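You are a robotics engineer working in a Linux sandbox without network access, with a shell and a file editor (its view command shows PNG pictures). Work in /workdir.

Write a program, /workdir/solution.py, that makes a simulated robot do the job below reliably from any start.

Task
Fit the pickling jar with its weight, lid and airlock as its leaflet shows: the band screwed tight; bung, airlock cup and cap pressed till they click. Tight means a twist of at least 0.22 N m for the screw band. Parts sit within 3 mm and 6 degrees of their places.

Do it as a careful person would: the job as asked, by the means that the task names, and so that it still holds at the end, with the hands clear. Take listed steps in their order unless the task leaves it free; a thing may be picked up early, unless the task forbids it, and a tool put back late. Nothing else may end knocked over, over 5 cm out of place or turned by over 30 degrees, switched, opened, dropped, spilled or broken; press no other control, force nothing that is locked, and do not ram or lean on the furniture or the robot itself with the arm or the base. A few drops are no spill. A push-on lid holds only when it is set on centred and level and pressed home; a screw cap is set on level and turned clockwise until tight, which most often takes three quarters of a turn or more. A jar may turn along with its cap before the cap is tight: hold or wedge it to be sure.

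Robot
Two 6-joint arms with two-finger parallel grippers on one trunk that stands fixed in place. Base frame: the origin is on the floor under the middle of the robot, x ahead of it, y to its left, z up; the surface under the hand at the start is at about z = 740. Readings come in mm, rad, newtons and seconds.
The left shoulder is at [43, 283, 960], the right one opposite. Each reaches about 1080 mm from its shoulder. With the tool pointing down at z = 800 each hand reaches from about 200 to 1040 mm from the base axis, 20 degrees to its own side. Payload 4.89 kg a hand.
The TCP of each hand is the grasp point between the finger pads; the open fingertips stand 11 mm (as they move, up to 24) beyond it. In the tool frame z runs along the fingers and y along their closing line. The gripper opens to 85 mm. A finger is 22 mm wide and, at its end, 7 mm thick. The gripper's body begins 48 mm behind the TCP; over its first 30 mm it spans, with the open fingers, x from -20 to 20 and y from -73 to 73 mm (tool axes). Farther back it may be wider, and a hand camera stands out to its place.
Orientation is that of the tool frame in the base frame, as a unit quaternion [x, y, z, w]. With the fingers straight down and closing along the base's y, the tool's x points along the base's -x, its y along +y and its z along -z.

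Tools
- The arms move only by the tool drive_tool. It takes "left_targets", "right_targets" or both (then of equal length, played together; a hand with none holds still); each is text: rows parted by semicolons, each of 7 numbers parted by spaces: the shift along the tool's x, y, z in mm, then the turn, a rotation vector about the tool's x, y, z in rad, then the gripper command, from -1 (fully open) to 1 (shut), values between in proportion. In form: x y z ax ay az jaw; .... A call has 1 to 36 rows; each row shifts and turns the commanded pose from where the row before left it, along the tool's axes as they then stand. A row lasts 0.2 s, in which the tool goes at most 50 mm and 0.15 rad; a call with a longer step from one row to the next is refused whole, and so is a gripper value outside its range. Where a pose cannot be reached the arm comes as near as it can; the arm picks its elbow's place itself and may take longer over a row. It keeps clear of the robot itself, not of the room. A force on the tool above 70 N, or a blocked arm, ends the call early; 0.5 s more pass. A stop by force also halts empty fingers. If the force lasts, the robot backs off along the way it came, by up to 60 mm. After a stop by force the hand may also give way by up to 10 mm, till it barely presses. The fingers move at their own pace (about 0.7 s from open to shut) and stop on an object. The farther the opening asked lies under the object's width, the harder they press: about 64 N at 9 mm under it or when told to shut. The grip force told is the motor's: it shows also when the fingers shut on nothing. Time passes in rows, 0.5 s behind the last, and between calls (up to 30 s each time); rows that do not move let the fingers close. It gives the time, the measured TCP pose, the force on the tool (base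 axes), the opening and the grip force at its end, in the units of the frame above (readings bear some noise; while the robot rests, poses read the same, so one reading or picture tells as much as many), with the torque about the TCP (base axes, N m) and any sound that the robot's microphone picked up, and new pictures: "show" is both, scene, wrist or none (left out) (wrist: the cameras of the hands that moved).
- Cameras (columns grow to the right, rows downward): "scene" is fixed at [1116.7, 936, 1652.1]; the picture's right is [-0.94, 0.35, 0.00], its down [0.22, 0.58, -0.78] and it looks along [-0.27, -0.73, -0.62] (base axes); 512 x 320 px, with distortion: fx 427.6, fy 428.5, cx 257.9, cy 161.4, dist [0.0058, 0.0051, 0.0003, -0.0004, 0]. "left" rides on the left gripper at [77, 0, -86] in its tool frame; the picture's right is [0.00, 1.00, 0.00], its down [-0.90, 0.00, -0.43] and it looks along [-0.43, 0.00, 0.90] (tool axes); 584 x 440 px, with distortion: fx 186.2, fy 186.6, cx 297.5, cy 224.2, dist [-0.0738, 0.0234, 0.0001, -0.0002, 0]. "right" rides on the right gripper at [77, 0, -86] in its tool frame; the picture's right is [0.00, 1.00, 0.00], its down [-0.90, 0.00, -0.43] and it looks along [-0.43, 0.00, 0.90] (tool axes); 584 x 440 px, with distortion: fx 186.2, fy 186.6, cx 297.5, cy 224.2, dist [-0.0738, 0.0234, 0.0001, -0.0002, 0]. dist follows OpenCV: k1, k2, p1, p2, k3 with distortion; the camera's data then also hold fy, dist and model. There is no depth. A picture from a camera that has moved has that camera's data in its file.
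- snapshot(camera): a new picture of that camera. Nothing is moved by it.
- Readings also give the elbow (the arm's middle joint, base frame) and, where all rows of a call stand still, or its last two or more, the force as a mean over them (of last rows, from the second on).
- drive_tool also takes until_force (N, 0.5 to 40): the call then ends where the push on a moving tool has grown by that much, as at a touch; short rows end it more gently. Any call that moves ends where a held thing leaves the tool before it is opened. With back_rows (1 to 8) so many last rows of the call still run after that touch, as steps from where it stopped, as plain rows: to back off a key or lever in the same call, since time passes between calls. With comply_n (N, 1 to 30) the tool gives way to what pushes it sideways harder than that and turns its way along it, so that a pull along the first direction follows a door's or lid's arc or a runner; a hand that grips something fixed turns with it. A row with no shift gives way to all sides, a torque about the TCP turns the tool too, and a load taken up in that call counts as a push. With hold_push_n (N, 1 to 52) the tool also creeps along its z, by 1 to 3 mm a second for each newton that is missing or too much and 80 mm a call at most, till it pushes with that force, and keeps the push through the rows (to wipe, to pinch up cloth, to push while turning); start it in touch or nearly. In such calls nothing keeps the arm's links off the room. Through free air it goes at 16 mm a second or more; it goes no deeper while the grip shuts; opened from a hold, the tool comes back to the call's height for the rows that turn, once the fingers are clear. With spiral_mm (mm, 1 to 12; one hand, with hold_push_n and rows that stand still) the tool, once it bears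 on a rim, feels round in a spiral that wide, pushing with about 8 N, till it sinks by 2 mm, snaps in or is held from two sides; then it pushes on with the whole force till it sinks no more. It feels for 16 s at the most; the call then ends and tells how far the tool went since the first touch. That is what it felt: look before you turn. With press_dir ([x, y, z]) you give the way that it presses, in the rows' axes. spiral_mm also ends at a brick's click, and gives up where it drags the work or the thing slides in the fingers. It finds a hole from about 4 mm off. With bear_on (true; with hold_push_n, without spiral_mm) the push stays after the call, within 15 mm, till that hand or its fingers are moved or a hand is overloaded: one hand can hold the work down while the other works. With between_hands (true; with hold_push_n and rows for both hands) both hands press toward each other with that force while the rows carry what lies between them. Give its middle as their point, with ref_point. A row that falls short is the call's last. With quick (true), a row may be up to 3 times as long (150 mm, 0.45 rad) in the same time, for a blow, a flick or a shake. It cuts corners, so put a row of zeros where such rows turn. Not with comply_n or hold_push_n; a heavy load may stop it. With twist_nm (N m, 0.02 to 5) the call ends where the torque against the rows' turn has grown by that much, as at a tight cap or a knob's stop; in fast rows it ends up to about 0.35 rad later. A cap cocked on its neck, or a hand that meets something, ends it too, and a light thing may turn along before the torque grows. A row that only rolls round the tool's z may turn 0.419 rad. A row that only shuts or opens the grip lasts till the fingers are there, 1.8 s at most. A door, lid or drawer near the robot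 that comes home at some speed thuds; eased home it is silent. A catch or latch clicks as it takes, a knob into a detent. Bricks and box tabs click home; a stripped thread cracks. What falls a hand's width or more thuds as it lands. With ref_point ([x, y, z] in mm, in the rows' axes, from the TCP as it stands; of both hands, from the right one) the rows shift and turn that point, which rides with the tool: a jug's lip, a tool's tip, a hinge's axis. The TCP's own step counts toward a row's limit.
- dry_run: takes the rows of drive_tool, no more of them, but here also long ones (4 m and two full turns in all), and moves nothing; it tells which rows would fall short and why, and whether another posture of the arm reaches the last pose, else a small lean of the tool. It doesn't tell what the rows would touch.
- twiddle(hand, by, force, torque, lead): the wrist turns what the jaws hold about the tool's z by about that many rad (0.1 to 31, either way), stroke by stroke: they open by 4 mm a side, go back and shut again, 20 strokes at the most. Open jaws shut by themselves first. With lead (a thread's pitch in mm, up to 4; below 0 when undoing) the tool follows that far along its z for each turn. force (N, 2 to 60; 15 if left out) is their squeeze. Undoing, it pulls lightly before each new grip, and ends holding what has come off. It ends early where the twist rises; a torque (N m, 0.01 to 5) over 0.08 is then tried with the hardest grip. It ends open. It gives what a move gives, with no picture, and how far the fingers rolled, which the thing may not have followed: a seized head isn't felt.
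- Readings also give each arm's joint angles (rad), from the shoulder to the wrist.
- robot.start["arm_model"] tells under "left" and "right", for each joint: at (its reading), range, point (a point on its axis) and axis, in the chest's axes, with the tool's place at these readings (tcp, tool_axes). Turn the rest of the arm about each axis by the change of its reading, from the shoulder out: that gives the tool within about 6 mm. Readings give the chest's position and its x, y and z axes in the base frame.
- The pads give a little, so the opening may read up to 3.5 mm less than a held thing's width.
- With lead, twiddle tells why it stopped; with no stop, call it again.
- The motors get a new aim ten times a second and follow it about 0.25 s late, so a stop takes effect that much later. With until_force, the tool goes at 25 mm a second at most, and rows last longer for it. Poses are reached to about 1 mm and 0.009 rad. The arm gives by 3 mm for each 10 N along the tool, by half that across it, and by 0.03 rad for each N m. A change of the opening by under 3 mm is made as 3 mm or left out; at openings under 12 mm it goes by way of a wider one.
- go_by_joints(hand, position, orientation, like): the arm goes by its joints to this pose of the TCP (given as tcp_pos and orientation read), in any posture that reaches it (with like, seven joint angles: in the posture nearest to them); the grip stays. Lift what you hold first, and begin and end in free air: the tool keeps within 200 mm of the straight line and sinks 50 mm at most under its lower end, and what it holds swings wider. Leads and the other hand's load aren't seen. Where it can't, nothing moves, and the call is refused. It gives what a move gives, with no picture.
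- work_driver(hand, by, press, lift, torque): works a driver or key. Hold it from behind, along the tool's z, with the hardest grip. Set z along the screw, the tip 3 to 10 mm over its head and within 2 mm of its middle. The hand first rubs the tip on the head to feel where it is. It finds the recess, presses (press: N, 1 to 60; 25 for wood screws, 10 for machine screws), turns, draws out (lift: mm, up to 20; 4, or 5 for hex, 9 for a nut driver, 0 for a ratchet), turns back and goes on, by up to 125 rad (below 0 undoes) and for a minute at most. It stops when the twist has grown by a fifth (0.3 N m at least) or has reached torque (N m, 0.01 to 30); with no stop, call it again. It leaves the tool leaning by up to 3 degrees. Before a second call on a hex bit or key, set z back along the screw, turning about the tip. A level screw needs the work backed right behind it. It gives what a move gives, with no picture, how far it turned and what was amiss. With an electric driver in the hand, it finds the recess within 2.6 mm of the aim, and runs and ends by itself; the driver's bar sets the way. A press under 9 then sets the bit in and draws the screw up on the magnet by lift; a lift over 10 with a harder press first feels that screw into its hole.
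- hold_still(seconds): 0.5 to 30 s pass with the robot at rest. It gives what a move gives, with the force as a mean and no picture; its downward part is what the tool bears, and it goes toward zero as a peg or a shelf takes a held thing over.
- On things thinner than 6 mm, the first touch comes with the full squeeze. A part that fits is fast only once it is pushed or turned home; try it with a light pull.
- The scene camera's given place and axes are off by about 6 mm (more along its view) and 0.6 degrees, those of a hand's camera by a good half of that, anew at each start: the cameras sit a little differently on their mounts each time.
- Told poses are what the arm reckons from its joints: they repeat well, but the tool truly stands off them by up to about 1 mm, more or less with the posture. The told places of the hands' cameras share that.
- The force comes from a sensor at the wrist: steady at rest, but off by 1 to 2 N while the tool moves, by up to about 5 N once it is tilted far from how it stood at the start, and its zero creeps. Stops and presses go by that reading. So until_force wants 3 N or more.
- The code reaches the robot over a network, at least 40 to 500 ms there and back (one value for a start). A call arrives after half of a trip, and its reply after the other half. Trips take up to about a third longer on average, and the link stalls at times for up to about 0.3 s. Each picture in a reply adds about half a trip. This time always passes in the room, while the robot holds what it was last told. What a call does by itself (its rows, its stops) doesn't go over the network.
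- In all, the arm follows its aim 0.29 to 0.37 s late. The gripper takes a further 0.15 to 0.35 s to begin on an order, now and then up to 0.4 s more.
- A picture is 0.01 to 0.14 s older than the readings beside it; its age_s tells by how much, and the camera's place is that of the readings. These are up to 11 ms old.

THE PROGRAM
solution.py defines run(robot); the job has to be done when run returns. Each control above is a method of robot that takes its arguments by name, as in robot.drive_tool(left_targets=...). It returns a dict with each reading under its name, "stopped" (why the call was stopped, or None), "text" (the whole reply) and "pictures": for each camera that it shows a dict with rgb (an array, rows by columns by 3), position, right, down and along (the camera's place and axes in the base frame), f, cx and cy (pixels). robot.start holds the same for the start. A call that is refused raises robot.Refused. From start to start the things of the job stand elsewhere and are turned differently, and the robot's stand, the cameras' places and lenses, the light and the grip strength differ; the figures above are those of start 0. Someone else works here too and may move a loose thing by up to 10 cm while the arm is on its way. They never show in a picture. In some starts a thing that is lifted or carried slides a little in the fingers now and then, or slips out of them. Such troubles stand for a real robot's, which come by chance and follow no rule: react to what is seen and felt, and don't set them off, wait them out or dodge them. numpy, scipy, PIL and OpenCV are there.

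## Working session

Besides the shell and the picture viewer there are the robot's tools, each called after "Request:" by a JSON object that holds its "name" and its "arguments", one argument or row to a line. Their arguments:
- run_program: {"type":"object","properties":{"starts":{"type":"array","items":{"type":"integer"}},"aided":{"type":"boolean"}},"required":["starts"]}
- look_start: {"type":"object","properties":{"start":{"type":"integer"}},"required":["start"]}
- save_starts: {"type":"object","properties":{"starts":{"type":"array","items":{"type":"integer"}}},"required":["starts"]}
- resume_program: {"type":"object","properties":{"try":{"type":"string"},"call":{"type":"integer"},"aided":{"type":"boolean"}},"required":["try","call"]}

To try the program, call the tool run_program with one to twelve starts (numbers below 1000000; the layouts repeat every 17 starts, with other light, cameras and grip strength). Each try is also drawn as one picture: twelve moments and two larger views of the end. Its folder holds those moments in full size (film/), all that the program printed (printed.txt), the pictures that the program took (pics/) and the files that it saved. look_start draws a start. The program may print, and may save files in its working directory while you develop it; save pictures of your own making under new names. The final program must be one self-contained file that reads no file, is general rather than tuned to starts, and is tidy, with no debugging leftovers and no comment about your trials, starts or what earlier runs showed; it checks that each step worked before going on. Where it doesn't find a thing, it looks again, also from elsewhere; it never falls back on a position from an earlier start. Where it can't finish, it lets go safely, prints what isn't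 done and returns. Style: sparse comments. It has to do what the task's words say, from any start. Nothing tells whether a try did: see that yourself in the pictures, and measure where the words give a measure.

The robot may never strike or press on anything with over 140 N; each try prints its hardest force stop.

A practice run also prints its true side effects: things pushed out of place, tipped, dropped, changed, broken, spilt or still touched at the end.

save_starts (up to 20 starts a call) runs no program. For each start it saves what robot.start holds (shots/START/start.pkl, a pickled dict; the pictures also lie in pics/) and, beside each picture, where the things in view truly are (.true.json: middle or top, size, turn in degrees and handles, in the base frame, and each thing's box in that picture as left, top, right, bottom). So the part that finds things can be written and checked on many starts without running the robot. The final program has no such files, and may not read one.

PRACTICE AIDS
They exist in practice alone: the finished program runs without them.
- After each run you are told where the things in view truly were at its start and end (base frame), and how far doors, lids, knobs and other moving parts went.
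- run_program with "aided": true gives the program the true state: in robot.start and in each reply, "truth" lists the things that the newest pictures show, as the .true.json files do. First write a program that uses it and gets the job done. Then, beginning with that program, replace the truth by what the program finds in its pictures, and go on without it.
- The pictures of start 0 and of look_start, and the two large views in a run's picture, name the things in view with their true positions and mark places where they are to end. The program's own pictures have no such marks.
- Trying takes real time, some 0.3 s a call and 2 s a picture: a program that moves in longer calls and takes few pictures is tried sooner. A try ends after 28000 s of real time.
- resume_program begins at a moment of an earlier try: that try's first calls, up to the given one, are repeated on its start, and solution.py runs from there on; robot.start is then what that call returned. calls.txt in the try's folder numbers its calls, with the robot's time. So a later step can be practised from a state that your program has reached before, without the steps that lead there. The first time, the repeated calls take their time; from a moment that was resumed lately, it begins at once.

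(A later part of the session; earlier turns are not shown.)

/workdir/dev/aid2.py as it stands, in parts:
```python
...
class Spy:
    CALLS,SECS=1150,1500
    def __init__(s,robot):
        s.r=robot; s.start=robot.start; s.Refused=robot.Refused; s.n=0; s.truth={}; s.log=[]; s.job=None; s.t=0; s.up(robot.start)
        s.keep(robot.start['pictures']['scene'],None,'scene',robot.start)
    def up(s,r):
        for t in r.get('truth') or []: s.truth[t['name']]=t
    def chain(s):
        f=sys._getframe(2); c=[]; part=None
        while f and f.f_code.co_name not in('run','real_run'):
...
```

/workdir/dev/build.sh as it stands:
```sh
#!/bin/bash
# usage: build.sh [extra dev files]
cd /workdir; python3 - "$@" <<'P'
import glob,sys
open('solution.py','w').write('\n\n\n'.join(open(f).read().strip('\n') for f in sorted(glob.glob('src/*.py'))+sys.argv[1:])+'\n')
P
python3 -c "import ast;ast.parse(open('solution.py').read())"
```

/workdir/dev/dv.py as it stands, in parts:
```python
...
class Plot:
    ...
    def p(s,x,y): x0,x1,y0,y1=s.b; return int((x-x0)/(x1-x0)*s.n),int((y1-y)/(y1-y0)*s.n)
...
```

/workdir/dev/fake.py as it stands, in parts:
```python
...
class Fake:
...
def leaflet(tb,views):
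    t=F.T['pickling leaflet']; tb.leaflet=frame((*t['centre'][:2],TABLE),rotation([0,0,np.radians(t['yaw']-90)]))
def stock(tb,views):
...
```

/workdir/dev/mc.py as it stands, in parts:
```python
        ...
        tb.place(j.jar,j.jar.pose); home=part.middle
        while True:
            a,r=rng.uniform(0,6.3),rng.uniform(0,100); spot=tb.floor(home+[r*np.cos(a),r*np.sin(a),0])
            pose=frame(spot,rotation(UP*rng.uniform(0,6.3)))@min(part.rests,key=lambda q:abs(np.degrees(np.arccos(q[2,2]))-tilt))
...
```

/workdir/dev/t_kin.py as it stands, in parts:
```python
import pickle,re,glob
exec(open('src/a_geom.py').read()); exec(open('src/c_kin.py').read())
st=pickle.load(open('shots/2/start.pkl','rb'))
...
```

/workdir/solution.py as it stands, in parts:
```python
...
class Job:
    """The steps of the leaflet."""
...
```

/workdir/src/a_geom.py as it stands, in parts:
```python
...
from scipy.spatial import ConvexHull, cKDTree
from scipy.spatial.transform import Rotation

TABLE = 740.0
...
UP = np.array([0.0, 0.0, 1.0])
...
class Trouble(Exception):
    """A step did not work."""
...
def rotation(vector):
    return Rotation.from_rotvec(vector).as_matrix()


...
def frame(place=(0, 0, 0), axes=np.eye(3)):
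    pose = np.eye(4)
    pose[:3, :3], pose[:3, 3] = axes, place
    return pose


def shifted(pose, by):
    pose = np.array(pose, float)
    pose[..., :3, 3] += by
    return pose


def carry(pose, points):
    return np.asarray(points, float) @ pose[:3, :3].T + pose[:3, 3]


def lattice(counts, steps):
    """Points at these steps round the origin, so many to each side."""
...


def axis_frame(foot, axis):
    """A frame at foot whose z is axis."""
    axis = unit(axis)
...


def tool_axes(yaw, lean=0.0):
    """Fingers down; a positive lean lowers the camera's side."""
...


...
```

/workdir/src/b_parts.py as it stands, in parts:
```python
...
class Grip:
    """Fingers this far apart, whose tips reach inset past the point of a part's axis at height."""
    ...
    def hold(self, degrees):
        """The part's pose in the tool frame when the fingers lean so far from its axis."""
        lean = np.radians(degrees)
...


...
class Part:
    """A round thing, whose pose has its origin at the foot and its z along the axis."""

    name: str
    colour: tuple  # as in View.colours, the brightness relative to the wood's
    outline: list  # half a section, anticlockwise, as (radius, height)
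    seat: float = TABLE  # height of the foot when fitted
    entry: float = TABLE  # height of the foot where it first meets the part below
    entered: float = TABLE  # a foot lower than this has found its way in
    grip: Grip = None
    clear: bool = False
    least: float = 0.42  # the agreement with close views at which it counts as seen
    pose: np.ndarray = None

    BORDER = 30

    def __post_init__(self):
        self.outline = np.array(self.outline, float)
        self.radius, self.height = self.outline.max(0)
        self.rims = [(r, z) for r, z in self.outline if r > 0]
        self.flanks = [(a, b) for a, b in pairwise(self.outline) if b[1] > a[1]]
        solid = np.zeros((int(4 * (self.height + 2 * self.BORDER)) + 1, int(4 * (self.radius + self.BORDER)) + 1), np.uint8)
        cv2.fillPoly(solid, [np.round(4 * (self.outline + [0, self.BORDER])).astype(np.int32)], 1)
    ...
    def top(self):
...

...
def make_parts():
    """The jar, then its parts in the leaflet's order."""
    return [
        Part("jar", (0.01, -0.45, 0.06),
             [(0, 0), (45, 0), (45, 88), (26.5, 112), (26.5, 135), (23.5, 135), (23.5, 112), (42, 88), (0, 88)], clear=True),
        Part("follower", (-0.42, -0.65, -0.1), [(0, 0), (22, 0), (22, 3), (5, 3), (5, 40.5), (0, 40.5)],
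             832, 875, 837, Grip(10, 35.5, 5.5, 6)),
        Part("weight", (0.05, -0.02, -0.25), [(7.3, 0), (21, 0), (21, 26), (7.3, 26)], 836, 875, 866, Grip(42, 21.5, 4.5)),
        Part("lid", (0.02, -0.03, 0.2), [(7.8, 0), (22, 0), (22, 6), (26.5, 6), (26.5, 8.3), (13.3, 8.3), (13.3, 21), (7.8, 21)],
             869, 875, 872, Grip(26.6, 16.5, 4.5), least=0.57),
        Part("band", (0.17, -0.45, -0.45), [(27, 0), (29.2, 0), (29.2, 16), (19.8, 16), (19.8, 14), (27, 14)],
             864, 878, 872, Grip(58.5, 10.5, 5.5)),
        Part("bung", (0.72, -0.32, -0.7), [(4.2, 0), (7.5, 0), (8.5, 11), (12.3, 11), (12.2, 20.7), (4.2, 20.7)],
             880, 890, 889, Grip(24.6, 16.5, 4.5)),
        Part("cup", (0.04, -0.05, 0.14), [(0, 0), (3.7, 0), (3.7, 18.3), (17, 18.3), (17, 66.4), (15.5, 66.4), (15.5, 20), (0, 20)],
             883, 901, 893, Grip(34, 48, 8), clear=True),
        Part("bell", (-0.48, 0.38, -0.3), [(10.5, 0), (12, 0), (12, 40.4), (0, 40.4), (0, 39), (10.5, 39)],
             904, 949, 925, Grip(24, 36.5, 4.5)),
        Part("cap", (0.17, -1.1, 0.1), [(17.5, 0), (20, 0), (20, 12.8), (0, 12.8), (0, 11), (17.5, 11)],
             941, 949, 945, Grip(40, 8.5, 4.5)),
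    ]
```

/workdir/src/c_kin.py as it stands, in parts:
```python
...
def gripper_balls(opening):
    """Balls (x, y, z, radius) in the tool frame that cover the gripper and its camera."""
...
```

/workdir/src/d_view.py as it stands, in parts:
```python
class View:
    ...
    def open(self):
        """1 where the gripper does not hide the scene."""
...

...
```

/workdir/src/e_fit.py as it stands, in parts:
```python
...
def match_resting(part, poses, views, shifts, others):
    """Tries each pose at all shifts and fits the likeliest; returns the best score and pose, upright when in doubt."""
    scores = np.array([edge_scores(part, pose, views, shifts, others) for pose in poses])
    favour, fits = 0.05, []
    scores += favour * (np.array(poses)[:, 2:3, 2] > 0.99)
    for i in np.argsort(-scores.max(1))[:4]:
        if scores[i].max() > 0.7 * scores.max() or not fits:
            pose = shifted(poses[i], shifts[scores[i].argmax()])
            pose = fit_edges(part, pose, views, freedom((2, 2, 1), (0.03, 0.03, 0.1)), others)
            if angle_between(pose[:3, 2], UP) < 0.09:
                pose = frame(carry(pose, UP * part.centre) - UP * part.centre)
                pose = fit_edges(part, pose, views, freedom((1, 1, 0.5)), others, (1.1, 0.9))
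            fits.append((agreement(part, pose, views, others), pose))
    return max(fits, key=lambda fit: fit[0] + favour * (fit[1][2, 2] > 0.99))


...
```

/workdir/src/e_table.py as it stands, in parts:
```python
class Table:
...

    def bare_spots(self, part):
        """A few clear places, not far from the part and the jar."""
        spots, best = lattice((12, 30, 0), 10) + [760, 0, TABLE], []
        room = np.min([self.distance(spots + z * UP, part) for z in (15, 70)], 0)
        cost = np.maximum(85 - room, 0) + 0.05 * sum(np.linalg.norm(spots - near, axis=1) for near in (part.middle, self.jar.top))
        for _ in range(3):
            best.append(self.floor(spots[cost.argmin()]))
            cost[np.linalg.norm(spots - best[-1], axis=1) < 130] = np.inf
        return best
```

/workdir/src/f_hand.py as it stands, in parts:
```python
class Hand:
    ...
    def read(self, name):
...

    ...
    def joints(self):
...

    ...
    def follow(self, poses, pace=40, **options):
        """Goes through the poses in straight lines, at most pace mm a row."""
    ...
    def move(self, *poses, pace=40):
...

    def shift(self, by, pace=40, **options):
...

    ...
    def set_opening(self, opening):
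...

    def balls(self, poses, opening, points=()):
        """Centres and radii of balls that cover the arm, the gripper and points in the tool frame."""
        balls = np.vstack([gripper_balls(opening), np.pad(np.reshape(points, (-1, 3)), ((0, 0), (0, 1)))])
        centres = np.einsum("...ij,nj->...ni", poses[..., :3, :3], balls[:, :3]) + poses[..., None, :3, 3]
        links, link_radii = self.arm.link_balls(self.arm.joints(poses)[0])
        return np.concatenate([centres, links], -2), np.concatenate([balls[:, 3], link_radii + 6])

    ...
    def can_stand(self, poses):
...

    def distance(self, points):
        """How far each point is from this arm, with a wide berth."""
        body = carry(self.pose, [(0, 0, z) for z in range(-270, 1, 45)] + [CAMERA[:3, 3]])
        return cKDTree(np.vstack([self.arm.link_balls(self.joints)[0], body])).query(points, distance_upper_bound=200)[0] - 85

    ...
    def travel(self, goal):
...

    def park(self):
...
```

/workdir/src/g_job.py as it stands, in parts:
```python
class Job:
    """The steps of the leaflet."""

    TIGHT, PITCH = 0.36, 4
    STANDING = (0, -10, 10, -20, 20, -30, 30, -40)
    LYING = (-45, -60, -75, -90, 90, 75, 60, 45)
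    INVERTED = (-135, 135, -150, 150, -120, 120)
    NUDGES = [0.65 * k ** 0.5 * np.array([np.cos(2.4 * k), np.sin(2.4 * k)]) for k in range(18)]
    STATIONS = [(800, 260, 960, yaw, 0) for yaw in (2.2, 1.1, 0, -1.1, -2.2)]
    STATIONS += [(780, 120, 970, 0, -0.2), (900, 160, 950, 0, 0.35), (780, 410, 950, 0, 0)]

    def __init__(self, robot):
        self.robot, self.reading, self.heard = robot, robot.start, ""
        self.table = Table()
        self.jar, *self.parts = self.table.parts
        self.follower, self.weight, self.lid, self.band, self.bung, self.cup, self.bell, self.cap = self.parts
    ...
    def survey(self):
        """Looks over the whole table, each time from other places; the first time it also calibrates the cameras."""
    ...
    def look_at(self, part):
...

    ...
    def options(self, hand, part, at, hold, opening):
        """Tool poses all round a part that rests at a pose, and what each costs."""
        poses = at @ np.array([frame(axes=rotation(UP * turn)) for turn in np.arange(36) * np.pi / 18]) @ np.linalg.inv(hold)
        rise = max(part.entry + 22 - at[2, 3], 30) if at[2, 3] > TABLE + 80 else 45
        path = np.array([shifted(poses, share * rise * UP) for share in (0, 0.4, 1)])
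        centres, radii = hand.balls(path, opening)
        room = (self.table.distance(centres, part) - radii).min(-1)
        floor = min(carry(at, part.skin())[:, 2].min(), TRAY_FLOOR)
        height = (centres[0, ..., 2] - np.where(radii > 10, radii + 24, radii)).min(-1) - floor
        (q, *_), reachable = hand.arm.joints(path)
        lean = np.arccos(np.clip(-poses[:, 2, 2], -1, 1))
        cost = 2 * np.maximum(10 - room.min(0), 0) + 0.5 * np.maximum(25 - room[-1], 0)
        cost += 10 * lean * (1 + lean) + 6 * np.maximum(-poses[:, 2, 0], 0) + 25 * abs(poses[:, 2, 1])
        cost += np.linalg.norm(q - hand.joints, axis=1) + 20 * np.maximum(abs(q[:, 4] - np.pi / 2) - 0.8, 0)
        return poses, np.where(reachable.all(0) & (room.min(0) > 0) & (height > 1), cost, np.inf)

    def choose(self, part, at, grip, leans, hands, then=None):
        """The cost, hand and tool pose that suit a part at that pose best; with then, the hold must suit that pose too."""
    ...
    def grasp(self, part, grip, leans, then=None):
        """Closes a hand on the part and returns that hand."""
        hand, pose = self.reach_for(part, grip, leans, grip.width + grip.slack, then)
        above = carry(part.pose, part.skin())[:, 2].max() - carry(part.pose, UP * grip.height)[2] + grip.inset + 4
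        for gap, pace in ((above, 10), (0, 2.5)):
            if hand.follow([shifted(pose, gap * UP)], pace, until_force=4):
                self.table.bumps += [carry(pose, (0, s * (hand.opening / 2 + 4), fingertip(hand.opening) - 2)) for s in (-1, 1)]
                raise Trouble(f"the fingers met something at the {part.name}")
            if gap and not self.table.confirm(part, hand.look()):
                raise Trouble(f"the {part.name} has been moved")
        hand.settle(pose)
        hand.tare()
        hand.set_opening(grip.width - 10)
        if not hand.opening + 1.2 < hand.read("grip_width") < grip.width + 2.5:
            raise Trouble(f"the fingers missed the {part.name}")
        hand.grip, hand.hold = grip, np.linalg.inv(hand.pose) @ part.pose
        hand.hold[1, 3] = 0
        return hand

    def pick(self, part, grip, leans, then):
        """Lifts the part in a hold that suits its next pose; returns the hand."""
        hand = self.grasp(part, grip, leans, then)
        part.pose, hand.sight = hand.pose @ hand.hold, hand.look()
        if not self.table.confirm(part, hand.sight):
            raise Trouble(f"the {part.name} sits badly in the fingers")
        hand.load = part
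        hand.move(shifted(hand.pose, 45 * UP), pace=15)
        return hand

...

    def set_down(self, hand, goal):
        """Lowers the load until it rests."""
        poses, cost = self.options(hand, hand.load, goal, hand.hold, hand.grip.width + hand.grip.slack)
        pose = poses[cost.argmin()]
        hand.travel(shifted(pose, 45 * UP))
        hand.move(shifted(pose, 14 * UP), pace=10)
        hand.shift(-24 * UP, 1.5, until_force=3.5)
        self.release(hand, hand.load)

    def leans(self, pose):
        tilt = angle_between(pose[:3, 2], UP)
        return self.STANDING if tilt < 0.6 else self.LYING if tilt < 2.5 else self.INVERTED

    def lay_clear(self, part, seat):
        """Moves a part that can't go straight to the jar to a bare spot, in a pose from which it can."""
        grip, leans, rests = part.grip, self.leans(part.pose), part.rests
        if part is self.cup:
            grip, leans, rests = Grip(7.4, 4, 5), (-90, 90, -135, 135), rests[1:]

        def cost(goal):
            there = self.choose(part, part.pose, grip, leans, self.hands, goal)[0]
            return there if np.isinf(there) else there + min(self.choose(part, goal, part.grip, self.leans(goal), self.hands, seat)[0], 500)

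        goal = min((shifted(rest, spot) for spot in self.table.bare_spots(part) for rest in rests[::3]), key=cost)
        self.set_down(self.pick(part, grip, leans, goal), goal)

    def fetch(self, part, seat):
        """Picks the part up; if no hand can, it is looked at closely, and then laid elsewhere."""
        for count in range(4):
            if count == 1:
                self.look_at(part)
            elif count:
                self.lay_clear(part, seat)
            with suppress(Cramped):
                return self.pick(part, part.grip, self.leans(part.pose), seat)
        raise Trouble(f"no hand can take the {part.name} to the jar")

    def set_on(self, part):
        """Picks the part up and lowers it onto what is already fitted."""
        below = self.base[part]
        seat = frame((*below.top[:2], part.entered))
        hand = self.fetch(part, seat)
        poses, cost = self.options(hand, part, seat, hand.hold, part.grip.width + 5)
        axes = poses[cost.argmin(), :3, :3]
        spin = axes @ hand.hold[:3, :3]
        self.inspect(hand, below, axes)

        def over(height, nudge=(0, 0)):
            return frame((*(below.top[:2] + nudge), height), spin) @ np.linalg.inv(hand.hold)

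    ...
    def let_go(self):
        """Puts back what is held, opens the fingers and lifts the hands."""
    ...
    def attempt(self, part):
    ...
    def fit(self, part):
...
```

```bash
cd /workdir && python3 - <<'P'
def sub(f,a,b):
    s=open(f).read(); assert s.count(a)==1,(f,a,s.count(a)); open(f,'w').write(s.replace(a,b))
f='src/b_parts.py'
sub(f,"""    grip: Grip = None
""","""    grip: Grip = None
    foot_grip: Grip = None  # for turning it over
""")
sub(f,"""    pose: np.ndarray = None
""","""    pose: np.ndarray = None
    lifted: bool = False  # it may since have fallen, any way up
""")
s=open(f).read(); i=s.index('        Part("follower"')
s=s[:i]+'''        Part("follower", (-0.42, -0.65, -0.1), [(0, 0), (22, 0), (22, 3), (5, 3), (5, 40.5), (0, 40.5)],
             832, 875, 837, Grip(10, 35.5, 5.5, 6), Grip(44, 1.5, 7)),
        Part("weight", (0.05, -0.02, -0.25), [(7.3, 0), (21, 0), (21, 26), (7.3, 26)],
             836, 875, 866, Grip(42, 21.5, 4.5), Grip(42, 2, 7)),
        Part("lid", (0.02, -0.03, 0.2), [(7.8, 0), (22, 0), (22, 6), (26.5, 6), (26.5, 8.3), (13.3, 8.3), (13.3, 21), (7.8, 21)],
             869, 875, 872, Grip(26.6, 16.5, 4.5), Grip(53, 7, 5), least=0.57),
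        Part("band", (0.17, -0.45, -0.45), [(27, 0), (29.2, 0), (29.2, 16), (19.8, 16), (19.8, 14), (27, 14)],
             864, 878, 872, Grip(58.5, 10.5, 5.5), Grip(58.5, 5.5, 5.5)),
        Part("bung", (0.72, -0.32, -0.7), [(4.2, 0), (7.5, 0), (8.5, 11), (12.3, 11), (12.2, 20.7), (4.2, 20.7)],
             880, 890, 889, Grip(24.6, 16.5, 4.5), Grip(16.5, -1, 7)),
        Part("cup", (0.04, -0.05, 0.14), [(0, 0), (3.7, 0), (3.7, 18.3), (17, 18.3), (17, 66.4), (15.5, 66.4), (15.5, 20), (0, 20)],
             883, 901, 893, Grip(34, 48, 8), Grip(7.4, 4, 5), clear=True),
        Part("bell", (-0.48, 0.38, -0.3), [(10.5, 0), (12, 0), (12, 40.4), (0, 40.4), (0, 39), (10.5, 39)],
             904, 949, 925, Grip(24, 36.5, 4.5), Grip(24, 6, 6)),
        Part("cap", (0.17, -1.1, 0.1), [(17.5, 0), (20, 0), (20, 12.8), (0, 12.8), (0, 11), (17.5, 11)],
             941, 949, 945, Grip(40, 8.5, 4.5), Grip(40, 4, 4.5)),
    ]
'''
open(f,'w').write(s)
f='src/e_fit.py'
sub(f,'''    favour, fits = 0.05, []
    scores += favour * (np.array(poses)[:, 2:3, 2] > 0.99)
''','''    favour, fits = -0.035 if part.lifted else 0.03, []
    scores += favour * np.array(poses)[:, 2:3, 2]
''')
sub(f,"fit[0] + favour * (fit[1][2, 2] > 0.99))","fit[0] + favour * fit[1][2, 2])")
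sub(f,"returns the best score and pose, upright when in doubt.\"\"\"","returns the best score and pose.\n\n    Upside down, a hollow part shows all the edges that it shows upright, and more; so a near tie tells that it is.\n    \"\"\"")
f='src/e_table.py'
sub(f,'''    def bare_spots(self, part):
        """A few clear places, not far from the part and the jar."""''','''    def bare_spots(self, part, near):
        """A few clear places for the part, not far from that point."""''')
sub(f,"0.05 * sum(np.linalg.norm(spots - near, axis=1) for near in (part.middle, self.jar.top))","0.08 * np.linalg.norm(spots - near, axis=1)")
f='src/f_hand.py'
sub(f,'''    def balls(self''','''    def close_on(self, grip):
        """Shuts the fingers and tells whether they found the width that they should."""
        self.grip = grip
        self.set_opening(grip.width - 10)
        return self.opening + 1.2 < self.read("grip_width") < grip.width + 2.5

    def balls(self''')
sub(f,'''    def distance(self, points):''','''    def strain(self, q):
        """A cost for joint angles far from the present ones or near the wrist's dead point."""
        return np.linalg.norm(q - self.joints, axis=-1) + 20 * np.maximum(abs(q[..., 4] - np.pi / 2) - 0.8, 0)

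    def distance(self, points):''')
f='src/g_job.py'
sub(f,"        cost += np.linalg.norm(q - hand.joints, axis=1) + 20 * np.maximum(abs(q[:, 4] - np.pi / 2) - 0.8, 0)\n","")
sub(f,"25 * abs(poses[:, 2, 1])\n","25 * abs(poses[:, 2, 1]) + hand.strain(q)\n")
sub(f,'''        hand.set_opening(grip.width - 10)
        if not hand.opening + 1.2 < hand.read("grip_width") < grip.width + 2.5:
            raise Trouble(f"the fingers missed the {part.name}")
        hand.grip, hand.hold = grip, np.linalg.inv(hand.pose) @ part.pose
''','''        if not hand.close_on(grip):
            raise Trouble(f"the fingers missed the {part.name}")
        hand.hold = np.linalg.inv(hand.pose) @ part.pose
''')
sub(f,"        hand.load = part\n","        hand.load, part.lifted = part, True\n")
sub(f,'''    def set_down(self, hand, goal):
        """Lowers the load until it rests."""
        poses, cost = self.options(hand, hand.load, goal, hand.hold, hand.grip.width + hand.grip.slack)
        pose = poses[cost.argmin()]
''','''    def set_down(self, hand, *goals):
        """Lowers the load until it rests, at the handiest of those poses."""
        poses, costs = zip(*[self.options(hand, hand.load, goal, hand.hold, hand.grip.width + hand.grip.slack) for goal in goals])
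        pose = np.concatenate(poses)[np.argmin(costs)]
''')
sub(f,"    INVERTED = (-135, 135, -150, 150, -120, 120)\n","")
s=open(f).read(); i=s.index('    def leans('); j=s.index('    def set_on(')
s=s[:i]+'''    def leans(self, pose):
        return self.STANDING if pose[2, 2] > 0.8 else self.LYING

    def meeting(self, giver, hold):
        """Poses over the table at which one hand offers its load and the other takes it in that hold."""
        taker = giver.other
        mine, theirs = gripper_balls(giver.grip.width + giver.grip.slack), gripper_balls(taker.opening)
        links = [giver.hold @ frame(axes=rotation(turn * UP)) @ np.linalg.inv(hold) for turn in np.arange(72) * np.pi / 36]
        gaps = np.array([(cdist(mine[:, :3], carry(link, theirs[:, :3])) - mine[:, 3:] - theirs[:, 3]).min() for link in links])
        links = np.array(links)[gaps == ndimage.maximum_filter(gaps, 45, mode="wrap")]
        turns = [tool_axes(yaw, lean) @ rotation(roll * UP) for yaw, lean, roll in lattice((6, 2, 4), (0.5, 0.75, 0.75))]
        offers = np.array([frame((x, 0, z), turn) for turn in turns for x in (730, 830) for z in (1030, 1120)])
        offers, takes = np.repeat(offers, len(links), 0), (offers[:, None] @ links).reshape(-1, 4, 4)
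        cost = 0
        for hand, poses in ((giver, offers), (taker, takes)):
            facing = hand.sign * poses[:, 1, 2] < -0.4
            clear = facing & hand.can_stand(poses) & hand.can_stand(poses @ self.BACK)
            cost = cost + np.where(clear, hand.strain(hand.arm.joints(poses)[0]), np.inf)
        if np.isinf(cost.min()):
            raise Trouble("the hands cannot meet")
        return offers[cost.argmin()], takes[cost.argmin()]

    def pass_over(self, giver, grip, lean=0):
        """Passes the load to the other hand, which is returned."""
        part, taker = giver.load, giver.other
        giver.park()
        taker.set_opening(grip.width + grip.slack)
        offer, take = self.meeting(giver, grip.hold(lean))
        giver.travel(offer)
        taker.travel(take @ self.BACK)
        taker.move(take @ frame(-25 * UP), pace=20)
        taken = not taker.follow([take], 2.5, until_force=5) and taker.close_on(grip)
        if taken:
            taker.load, taker.hold, giver.load = part, np.linalg.inv(taker.pose) @ giver.pose @ giver.hold, None
        idle = giver if taken else taker
        idle.set_opening((giver.grip if taken else grip).width + 11)
        idle.move(idle.pose @ self.BACK, pace=20)
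        idle.park()
        if not taken:
            raise Trouble(f"the {taker.side} hand missed the {part.name}")
        return taker

    def stand_up(self, part):
        """Takes a part by its foot, passes it to the other hand and sets it down upright."""
        hand = self.pass_over(self.pick(part, part.foot_grip, (180, 90, -90, 115, -115)), part.grip)
        goals = [frame(spot) for spot in self.table.bare_spots(part, (760, hand.sign * 150, TABLE))]
        part.pose = goals[0]
        self.set_down(hand, *goals)

    def lay_clear(self, part, seat):
        """Moves a part that can't go straight to the jar to a bare spot, in a pose from which it can."""
        grip, leans, rests = part.grip, self.leans(part.pose), part.rests[:1]
        if part is self.cup:
            grip, leans, rests = part.foot_grip, (-90, 90, -135, 135), part.rests[1::3]

        def cost(goal):
            there = self.choose(part, part.pose, grip, leans, self.hands, goal)[0]
            return there if np.isinf(there) else there + self.choose(part, goal, part.grip, self.leans(goal), self.hands, seat)[0]

        goals = [shifted(rest, spot) for spot in self.table.bare_spots(part, (part.middle + self.jar.top) / 2) for rest in rests]
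        goal = min(goals, key=cost)
        if part is not self.cup and np.isinf(cost(goal)):
            self.stand_up(part)
        else:
            self.set_down(self.pick(part, grip, leans, goal), goal)

    def fetch(self, part, seat):
        """Picks the part up; if no hand can, it is looked at closely, and then laid elsewhere."""
        for count in range(4):
            if count == 1:
                self.look_at(part)
            elif count:
                self.lay_clear(part, seat)
            with suppress(Cramped):
                return self.pick(part, part.grip, self.leans(part.pose), seat)
        raise Trouble(f"no hand can take the {part.name} to the jar")

'''+s[j:]
open(f,'w').write(s)
sub(f,"def pick(self, part, grip, leans, then):","def pick(self, part, grip, leans, then=None):")
sub(f,"    TIGHT, PITCH = 0.36, 4\n","    TIGHT, PITCH = 0.36, 4\n    BACK = frame(-130 * UP)\n")
sub('src/a_geom.py',"from scipy.spatial.transform","from scipy.spatial.distance import cdist\nfrom scipy.spatial.transform")
sub('dev/mc.py',"        while True:\n","        for _ in range(300):\n")
P
export OMP_NUM_THREADS=1 OPENBLAS_NUM_THREADS=1; (for p in "bung 90" "bell 90"  "follower 114" "weight 90"; do echo $p; timeout 280 python3 dev/mc.py $p 12 3 | tail -5; done > /tmp/m2.txt 2>&1 &) ; for p in "bung 180" "cap 180" "lid 180" "band 180" "cup 180"; do echo $p; timeout 100 python3 dev/mc.py $p 8 3 | tail -5; done; cat /tmp/m2.txt
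```

```text
bung 180
315 the hands cannot meet picks 1 [901. 258. 767.] [ 0.  0. -1.] past [288. -19.] leaf 223.0 near 3.0
319 the hands cannot meet picks 1 [745. 227. 767.] [ 0.  0. -1.] past [307. -75.] leaf 133.0 near 16.0
315 no hand can get at the bung picks 0 [939. 195. 761.] [ 0.  0. -1.] past [225.  19.] leaf 254.0 near 7.0
316 the hands cannot meet picks 1 [709. 181. 767.] [-0.  0. -1.] past [311. -39.] leaf 82.0 near 5.0
Counter({('the hands cannot meet', 1): 7, ('no hand can get at the bung', 0): 1})
cap 180
312 the hands cannot meet picks 1 [787. 176. 759.] [-0. -0. -1.] past [306. -36.] leaf 213.0 near 12.0
1 the hands cannot meet picks 1 [899. 169. 753.] [ 0. -0. -1.] past [349.  79.] leaf 312.0 near 59.0
306 the hands cannot meet picks 1 [951. 205. 753.] [-0.  0. -1.] past [335.  31.] leaf 259.0 near 11.0
5 the hands cannot meet picks 1 [818. 331. 753.] [ 0. -0. -1.] past [461.  61.] leaf 370.0 near 43.0
Counter({('the hands cannot meet', 1): 8})
lid 180
321 the hands cannot meet picks 1 [692. -91. 767.] [ 0.  0. -1.] past [-61. 261.] leaf 113.0 near 32.0
322 the hands cannot meet picks 1 [ 679. -321.  767.] [-0. -0. -1.] past [-59. 333.] leaf 118.0 near 29.0
321 the hands cannot meet picks 1 [ 664. -111.  767.] [-0.  0. -1.] past [-44. 281.] leaf 88.0 near 13.0
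4 the hands cannot meet picks 1 [ 758. -146.  767.] [-0. -0. -1.] past [-38. 259.] leaf 78.0 near 10.0
Counter({('the hands cannot meet', 1): 7, ('no hand can get at the lid', 0): 1})
band 180
312 the hands cannot meet picks 1 [ 767. -280.  762.] [ 0.  0. -1.] past [-50. 351.] leaf 195.0 near 17.0
316 the hands cannot meet picks 1 [ 811. -271.  762.] [ 0.  0. -1.] past [-59. 355.] leaf 188.0 near 26.0
319 the hands cannot meet picks 1 [ 834. -166.  762.] [ 0. -0. -1.] past [-36. 286.] leaf 210.0 near 3.0
5 the hands cannot meet picks 1 [ 724. -284.  762.] [-0.  0. -1.] past [-46. 354.] leaf 205.0 near 13.0
Counter({('the hands cannot meet', 1): 7, ('no hand can get at the band', 0): 1})
cup 180
Counter({('ok', 2): 8})
bung 90
315 no hand can get at the bung picks 0 [904. 144. 752.] [-0.22  0.98 -0.01] past [174.  26.] leaf 217.0 near 3.0
5 no hand can get at the bung picks 0 [693. 128. 758.] [-0.26 -0.97 -0.01] past [258. -58.] leaf 183.0 near 5.0
319 no hand can get at the bung picks 0 [733. 154. 758.] [ 0.94  0.33 -0.01] past [234. -34.] leaf 119.0 near 8.0
Counter({('ok', 1): 8, ('no hand can get at the bung', 0): 3, ('ok', 2): 1})
bell 90
Counter({('ok', 1): 11, ('ok', 2): 1})
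follower 114
Counter({('ok', 2): 12})
weight 90
Counter({('ok', 1): 12})
```

```bash
cd /workdir && export OMP_NUM_THREADS=1 OPENBLAS_NUM_THREADS=1; cat > /tmp/dbg.py <<'P'
import sys; sys.argv=sys.argv[:1]+['q']
exec(open('/workdir/dev/fake.py').read())
F=Fake(312); j=F.job=Job(F); tb=j.table; leaflet(tb,0); stock(tb,[])
for h in j.hands: h.park()
L,R=j.hands; print(L.arm.low,L.arm.high,L.arm.hand,L.arm.offset,L.arm.wrist)
for place in [(730,0,1030),(730,0,1200),(600,0,1250),(850,0,1100)]:
  print(place)
  for el in np.arange(-.9,.91,.3):
    row=''
    for az in np.arange(-1.2,1.21,.2):
        z=np.array([np.cos(el)*np.sin(az),-np.cos(el)*np.cos(az),np.sin(el)])
        a=np.array([axis_frame(place,z)@frame(axes=rotation(UP*t)) for t in np.arange(8)*np.pi/4]); b=np.array([axis_frame(place,-z)@frame(axes=rotation(UP*t)) for t in np.arange(8)*np.pi/4])
        f=lambda h,p:'S' if (h.can_stand(p)&h.can_stand(p@j.BACK)).any() else 's' if h.can_stand(p).any() else 'r' if h.arm.joints(p)[1].any() else '.'
        row+=f(L,a)+f(R,b)+' '
    print('%5.1f'%el,row)
P
python3 /tmp/dbg.py
```

```text
   stations 0
[-2.85 -1.54  0.22 -1.03  0.3  -2.93] [2.85 1.83 2.74 4.64 2.84 2.93] 242.03 -134.01785999999998 99.99194566075032
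(730, 0, 1030)
 -0.9 .. .. s. s. S. S. S. S. S. S. S. S. S. 
 -0.6 .. .. .. s. S. S. S. S. S. S. S. S. S. 
 -0.3 .r .r .s ss Ss Ss S. S. S. S. S. r. r. 
 -0.0 .r .r .s .s ss .. .. .. ss S. S. r. r. 
  0.3 .r .r .s .s .S .S .S sS sS rs r. r. r. 
  0.6 .S .S .S .S .S .S .S .S .S .s .. .. .. 
  0.9 .S .S .S .S .S .S .S .S .S .s .s .. .. 
(730, 0, 1200)
 -0.9 .r .s .s .. s. s. S. S. S. S. S. S. S. 
 -0.6 .s .s .s .s ss Ss S. S. S. S. S. S. S. 
 -0.3 .s .s .S .S sS Ss Ss S. S. S. S. S. S. 
 -0.0 .S .S .S .S .s .. .. .. s. S. S. S. S. 
  0.3 .S .S .S .S .S .S sS sS Ss S. S. s. s. 
  0.6 .S .S .S .S .S .S .S sS ss s. s. s. s. 
  0.9 .S .S .S .S .S .S .S .s .s .. s. s. s. 
(600, 0, 1250)
 -0.9 .. .. s. s. s. S. S. S. S. S. S. S. S. 
 -0.6 .r .r .s ss S. S. S. S. S. S. S. S. S. 
 -0.3 .r .r .r ss Ss Ss S. S. SS Ss S. S. S. 
 -0.0 .S .S .S sS Ss .. .. .. sS Ss S. S. S. 
  0.3 .S .S .S sS SS .S .S sS sS Ss r. r. r. 
  0.6 .S .S .S .S .S .S .S .S .S ss s. r. r. 
  0.9 .S .S .S .S .S .S .S .S .s .s .s .. .. 
(850, 0, 1100)
 -0.9 .. .. .. .. .. .. s. S. S. S. S. S. S. 
 -0.6 .r .r .r .r .. s. S. S. S. S. S. S. S. 
 -0.3 .r .S .S .S .r s. S. S. S. S. S. S. S. 
 -0.0 .s .S .S .S .S .. .. .. S. S. S. S. s. 
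  0.3 .S .S .S .S .S .S .S .s S. S. s. S. s. 
  0.6 .S .S .S .S .S .S .S .s .. r. r. r. r. 
  0.9 .S .S .S .S .S .S .s .. .. .. .. .. .. 
```

```bash
cd /workdir && python3 - <<'P'
def sub(f,a,b):
    s=open(f).read(); assert s.count(a)==1,(f,a,s.count(a)); open(f,'w').write(s.replace(a,b))
f='src/g_job.py'
s=open(f).read(); i=s.index('        turns = [tool_axes(yaw, lean) @ rotation(roll'); j=s.index('    def pass_over(')
s=s[:i]+'''        turns = [tool_axes(-giver.sign * (1.57 + yaw), 1.1 + lean) @ rotation(roll * UP) for yaw, lean, roll in lattice((3, 3, 8), (0.3, 0.15, 0.37))]
        offers = np.array([frame((x, 0, z), turn) for turn in turns for x in (680, 780) for z in (1050, 1150)])
        pairs = np.stack([np.repeat(offers, len(links), 0), (offers[:, None] @ links).reshape(-1, 4, 4)], 1)
        cost = 0
        for hand, poses in zip((giver, taker), pairs.swapaxes(0, 1)):
            (q, q_back), reachable = hand.arm.joints(np.array([poses, poses @ self.BACK]))
            facing = hand.sign * poses[:, 1, 2] < -0.3
            cost = cost + np.where(reachable.all(0) & facing, hand.strain(q) + 10 * abs(q - q_back).max(1), np.inf)
        for offer, take in pairs[np.argsort(cost)[:np.isfinite(cost).sum()]]:
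            if all(hand.can_stand(np.array([pose, pose @ self.BACK])).all() for hand, pose in ((giver, offer), (taker, take))):
                return offer, take
        raise Trouble("the hands cannot meet")

'''+s[j:]
open(f,'w').write(s)
sub(f,"def pass_over(self, giver, grip, lean=0):","def pass_over(self, giver, grip, lean=-30):")
sub(f,"                return offer, take\n","                print('MEET',giver.side,offer[:3,3],offer[:3,2],take[:3,2],giver.arm.joints(offer)[0],taker.arm.joints(take)[0],gaps.max().round(1),np.isfinite(cost).sum(),file=sys.stderr)\n                return offer, take\n")
P
export OMP_NUM_THREADS=1 OPENBLAS_NUM_THREADS=1; (for p in "bell 180"  "follower 114" ; do echo $p; timeout 280 python3 dev/mc.py $p 4 3 2>&1 | tail -5; done > /tmp/m2.txt 2>&1 &) ; for p in "bung 180" "cap 180" "lid 180" "band 180"; do echo $p; timeout 100 python3 dev/mc.py $p 4 3 2>&1| tail -6; done; cat /tmp/m2.txt
```

```text
bung 180
MEET left [ 680.    0. 1150.] [ 0.   -0.61 -0.8 ] [-0.3   0.84  0.45] [0.22 0.42 1.2  1.79 0.94 0.92] [ 0.07  1.26  0.41 -0.97  0.54  2.56] 16.3 119
MEET left [ 680.    0. 1050.] [ 0.57 -0.82 -0.02] [-0.38  0.8  -0.46] [ 0.17  0.74  1.79  4.07  0.77 -1.87] [ 0.06  0.73  0.98  1.09  0.6  -2.6 ] 16.3 119
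MEET left [ 680.    0. 1050.] [ 0.34 -0.5  -0.8 ] [-0.14  0.86  0.49] [0.29 0.38 1.62 2.53 1.18 0.17] [ 0.07  1.36  0.58 -1.03  0.52  1.23] 16.3 119
MEET left [ 680.    0. 1050.] [ 0.57 -0.82 -0.02] [-0.38  0.8  -0.46] [ 0.17  0.73  1.79  4.07  0.77 -1.87] [ 0.06  0.72  0.98  1.09  0.6  -2.6 ] 16.3 119
Counter({('ok', 2): 4})
cap 180
MEET left [ 680.    0. 1150.] [-0.24 -0.78 -0.58] [0.56 0.81 0.18] [0.14 0.53 1.08 1.39 0.64 2.23] [ 0.12  0.68  1.77  4.29  0.75 -0.33] 23.5 120
MEET left [ 680.    0. 1150.] [-0.24 -0.78 -0.58] [0.56 0.81 0.18] [0.14 0.53 1.08 1.39 0.64 2.23] [ 0.12  0.68  1.77  4.29  0.75 -0.33] 23.5 120
MEET left [ 680.    0. 1150.] [-0.24 -0.78 -0.58] [0.56 0.81 0.18] [0.14 0.53 1.08 1.39 0.64 2.22] [ 0.12  0.68  1.77  4.29  0.75 -0.33] 23.5 120
MEET left [ 680.    0. 1150.] [-0.24 -0.78 -0.58] [0.56 0.81 0.18] [0.14 0.53 1.08 1.39 0.64 2.23] [ 0.12  0.68  1.77  4.29  0.75 -0.33] 23.5 120
Counter({('ok', 2): 4})
lid 180
MEET right [ 680.    0. 1150.] [-0.24  0.78 -0.58] [ 0.56 -0.81  0.18] [0.14 0.53 1.08 1.39 0.64 2.23] [ 0.12  0.68  1.78  4.3   0.75 -0.32] 26.1 118
MEET right [ 680.    0. 1050.] [ 0.57  0.82 -0.02] [-0.38 -0.8  -0.46] [ 0.17  0.74  1.79  4.07  0.77 -1.87] [ 0.07  0.71  1.    1.11  0.6  -2.59] 26.1 118
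8 no hand can get at the lid picks 0 [688. -51. 761.] [ 0.  0. -1.] past [ 29. 171.] leaf 70.0 near 2.0
MEET right [ 780.    0. 1050.] [-0.24  0.78 -0.58] [ 0.56 -0.81  0.18] [0.12 0.83 0.83 1.42 0.64 2.2 ] [ 0.1   1.    1.44  4.29  0.73 -0.32] 26.1 118
Counter({('ok', 2): 3, ('no hand can get at the lid', 0): 1})
band 180
MEET right [ 680.    0. 1150.] [-0.24  0.78 -0.58] [ 0.56 -0.81  0.18] [0.14 0.53 1.08 1.39 0.64 2.23] [ 0.13  0.68  1.76  4.27  0.76 -0.33] 36.1 117
MEET right [ 680.    0. 1050.] [-0.46  0.67 -0.58] [ 0.6 -0.8  0.1] [ 0.16  0.74  0.91  1.12  0.74 -0.76] [0.15 0.81 1.83 4.35 0.8  0.02] 36.1 117
MEET right [ 680.    0. 1050.] [-0.46  0.67 -0.58] [ 0.6 -0.8  0.1] [ 0.16  0.74  0.91  1.12  0.74 -0.76] [0.15 0.81 1.83 4.35 0.8  0.02] 36.1 117
320 no hand can get at the band picks 0 [ 963. -254.  756.] [ 0. -0. -1.] past [ 40. 324.] leaf 273.0 near 11.0
Counter({('ok', 2): 3, ('no hand can get at the band', 0): 1})
bell 180
MEET left [ 680.    0. 1150.] [-0.18 -0.58 -0.8 ] [-0.25  0.78  0.58] [ 0.21  0.53  0.98  1.45  0.92 -2.05] [ 0.08  1.25  0.59 -0.99  0.65  2.72] 28.2 130
MEET left [ 680.    0. 1050.] [ 0.57 -0.82 -0.02] [-0.38  0.8  -0.46] [ 0.17  0.74  1.79  4.07  0.77 -1.87] [ 0.05  0.74  0.95  1.05  0.61 -2.62] 28.2 130
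MEET left [ 680.    0. 1150.] [-0.24 -0.78 -0.58] [-0.27  0.71  0.65] [ 0.14  0.53  1.08  1.39  0.64 -1.47] [ 0.09  1.28  0.56 -1.    0.75 -2.78] 28.2 131
MEET left [ 680.    0. 1050.] [ 0.57 -0.82 -0.02] [-0.38  0.8  -0.46] [ 0.17  0.73  1.79  4.07  0.77 -1.87] [ 0.05  0.74  0.95  1.05  0.61 -2.62] 28.2 131
Counter({('ok', 2): 4})
follower 114
MEET left [ 680.    0. 1150.] [ 0.57 -0.82 -0.02] [ 0.18  0.59 -0.79] [ 0.17  0.55  1.76  3.86  0.77 -1.13] [ 0.16  0.26  1.41  1.99  0.99 -0.67] 30.4 562
MEET right [ 780.    0. 1150.] [ 0.34  0.5  -0.8 ] [ 0.59 -0.77  0.23] [0.25 0.53 1.13 2.18 1.16 0.5 ] [0.12 0.86 1.51 4.26 0.8  0.91] 30.4 601
MEET right [ 780.    0. 1150.] [ 0.56  0.81 -0.17] [ 0.12 -0.68 -0.72] [ 0.15  0.64  1.49  3.45  0.76 -1.29] [ 0.09  0.51  1.08  1.84  0.84 -0.7 ] 30.4 562
MEET right [ 680.    0. 1150.] [ 0.57  0.82 -0.02] [ 0.18 -0.59 -0.79] [ 0.17  0.55  1.76  3.86  0.77 -1.13] [ 0.15  0.26  1.41  1.99  0.99 -0.68] 30.4 560
Counter({('ok', 2): 4})
```

```bash
cd /workdir && python3 - <<'P'
def sub(f,a,b):
    s=open(f).read(); assert s.count(a)==1,(f,a,s.count(a)); open(f,'w').write(s.replace(a,b))
f='src/g_job.py'
s=open(f).read(); open(f,'w').write(''.join(l for l in s.splitlines(True) if "print('MEET'" not in l))
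sub(f,"(180, 90, -90, 115, -115)","(180, 160, -160, 115, -115, 90, -90)")
open('dev/mess.py','w').write('''def mess(job):
    for part,tilt in ((job.follower,114),(job.lid,180),(job.band,180),(job.bung,180),(job.bell,90),(job.cap,180)):
        print('MESS',part.name)
        try:
            giver=job.pick(part,part.grip,job.STANDING)
            rests=[q for q in part.rests if abs(np.degrees(np.arccos(q[2,2]))-tilt)<3]
            taker=job.pass_over(giver,part.foot_grip,150 if tilt==180 else 90)
            job.set_down(taker,*[shifted(q,s) for q in rests[::3] for s in job.table.bare_spots(part,(800,taker.sign*250,740))])
        except Trouble as e:
            print('Trying again: MESS',e); job.let_go()
_survey=Job.survey
def _s(job):
    first=job.table.leaflet is None; _survey(job)
    if first: mess(job); _survey(job)
Job.survey=_s
''')
P
export OMP_NUM_THREADS=1 OPENBLAS_NUM_THREADS=1; cat > /tmp/dbg.py <<'P'
import sys; ns=list(map(int,sys.argv[1:])); sys.argv=sys.argv[:1]+['q']
exec(open('/workdir/dev/fake.py').read()); exec(open('/workdir/dev/mess.py').read().split('_survey=')[0])
for n in ns:
    F=Fake(n); j=F.job=Job(F); out=io.StringIO()
    with contextlib.redirect_stdout(out):
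        j.survey(); mess(j); print('TROUBLE tilts',[round(np.degrees(p.tilt)) for p in j.parts])
        for p in j.parts:
            try: j.attempt(p)
            except Trouble as e:
                print('TROUBLE',e)
                for h in j.hands: h.load=None; h.shift(60*UP)
                p.pose=frame((*j.jar.top[:2],p.seat))
            j.table.stack.append(p); j.table.place(p,p.pose)
    print(n,F.rows,F.calls,[l for l in out.getvalue().splitlines() if 'TROUBLE' in l or 'Trying' in l])
P
python3 /tmp/dbg.py 316 308 & python3 /tmp/dbg.py 306 322; wait
```

```text
306 4547 587 ['TROUBLE tilts [114, 0, 180, 180, 180, 90, 90, 180]']
322 4154 574 ['TROUBLE tilts [114, 0, 180, 180, 180, 90, 90, 180]']
316 4198 578 ['TROUBLE tilts [114, 0, 180, 180, 180, 90, 90, 180]']
308 4081 587 ['TROUBLE tilts [114, 0, 180, 180, 180, 90, 90, 180]']
```

```bash
cd /workdir && sed -i 's/CALLS,SECS=1150,1500/CALLS,SECS=1500,2800/' dev/aid2.py && dev/build.sh dev/mess.py dev/aid2.py
```

```text
(no output)
```

Request:
{"name": "run_program", "arguments": {
  "starts": [316,306],
  "aided": true
}}

```text
start 316: the program ran to its end; ended at 1468 s after 872 calls; force stops 0; side effects: none; picture: runs/017_start316/film.png
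truly, at the start (base frame, mm): pickling jar middle [762.0, -29.0, 807.0], turned 154.0 degrees; pickle follower middle [798.0, -183.0, 766.0], turned -61.0 degrees; stone weight middle [733.0, -292.0, 759.0], turned 175.0 degrees; pickling lid middle [723.0, -183.0, 756.0], turned 90.0 degrees; airlock bell middle [738.0, 182.0, 766.0], turned -98.0 degrees; screw band middle [817.0, -277.0, 754.0], turned 0.0 degrees; rubber bung middle [690.0, 220.0, 756.0], turned 36.0 degrees; airlock cup middle [895.0, 166.0, 757.0], turned -4.0 degrees; airlock cap middle [810.0, 203.0, 752.0], turned -34.0 degrees; pickling leaflet middle [534.0, 17.0, 873.0], turned 90.0 degrees; airlock tray middle [770.0, 185.0, 751.0], turned 89.0 degrees; jar lid tray middle [770.0, -230.0, 746.0], turned 90.0 degrees
truly, at the end (base frame, mm): pickling jar middle [764.0, -30.0, 807.0], turned 151.0 degrees; pickle follower middle [764.0, -30.0, 852.0], turned -159.0 degrees; stone weight middle [765.0, -29.0, 849.0], turned -168.0 degrees; pickling lid middle [764.0, -29.0, 879.0], turned 84.0 degrees; airlock bell middle [764.0, -29.0, 925.0], turned -112.0 degrees; screw band middle [764.0, -30.0, 872.0], turned 115.0 degrees; rubber bung middle [764.0, -30.0, 890.0], turned -138.0 degrees; airlock cup middle [764.0, -30.0, 916.0], turned 155.0 degrees; airlock cap middle [764.0, -30.0, 948.0], turned 179.0 degrees; green t-shirt middle [691.0, -512.0, 772.0], its own corners (two of the hem, then the upper outer ends) [[695.0, -591.0, 741.0], [687.0, -519.0, 741.0], [789.0, -463.0, 741.0], [614.0, -567.0, 741.0]], the middle of its top edge [713.0, -428.0, 745.0], 21% lying open
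MESS the lid is not where it was | MESS the left hand missed the band | MESS the bung left the fingers | MESS no clear way for the left arm | the fingers met something at the lid. | the bung left the fingers. | the bung does not go in. | The jar is fitted. END 872

start 306: the program ran to its end; ended at 1021 s after 445 calls; force stops 0; side effects: none; picture: runs/017_start306/film.png
truly, at the start (base frame, mm): pickling jar middle [833.0, -32.0, 807.0], turned 142.0 degrees; pickle follower middle [839.0, -184.0, 766.0], turned -67.0 degrees; stone weight middle [732.0, -358.0, 753.0], turned 22.0 degrees; pickling lid middle [757.0, -179.0, 756.0], turned 157.0 degrees; airlock bell middle [828.0, 128.0, 766.0], turned -126.0 degrees; screw band middle [867.0, -277.0, 754.0], turned 0.0 degrees; rubber bung middle [905.0, 110.0, 756.0], turned 129.0 degrees; airlock cup middle [745.0, 214.0, 763.0], turned -10.0 degrees; airlock cap middle [991.0, 229.0, 746.0], turned -130.0 degrees; green t-shirt middle [741.0, -512.0, 772.0], its own corners (two of the hem, then the upper outer ends) [[745.0, -591.0, 741.0], [737.0, -519.0, 741.0], [839.0, -463.0, 741.0], [664.0, -567.0, 741.0]], the middle of its top edge [763.0, -428.0, 745.0], 21% lying open; pickling leaflet middle [585.0, 43.0, 873.0], turned 96.0 degrees; jar lid tray middle [820.0, -230.0, 746.0], turned 90.0 degrees
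truly, at the end (base frame, mm): pickling jar middle [833.0, -32.0, 807.0], turned 142.0 degrees; pickle follower middle [832.0, -33.0, 852.0], turned -160.0 degrees; stone weight middle [732.0, -358.0, 753.0], turned 22.0 degrees; pickling lid middle [833.0, -31.0, 873.0], turned 114.0 degrees; airlock bell middle [640.0, -252.0, 752.0], turned -1.0 degrees; screw band middle [769.0, 131.0, 754.0], turned 124.0 degrees; rubber bung middle [838.0, -245.0, 758.0], turned 54.0 degrees; airlock cup middle [745.0, 214.0, 763.0], turned -10.0 degrees; airlock cap middle [850.0, -190.0, 752.0], turned -48.0 degrees; green t-shirt middle [741.0, -512.0, 772.0], its own corners (two of the hem, then the upper outer ends) [[745.0, -591.0, 741.0], [737.0, -519.0, 741.0], [839.0, -463.0, 741.0], [664.0, -567.0, 741.0]], the middle of its top edge [763.0, -428.0, 745.0], 21% lying open
MESS the bung left the fingers | the right hand missed the follower. | the weight has been moved. | the weight has been moved. | the fingers met something at the jar. | no hand can get at the weight. | no hand can get at the weight. | no hand can get at the weight. | no hand can get at the weight. | Stopped: the weight could not be fitted. Not fitted: weight, lid, band, bung, cup, bell, cap. END 445
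```

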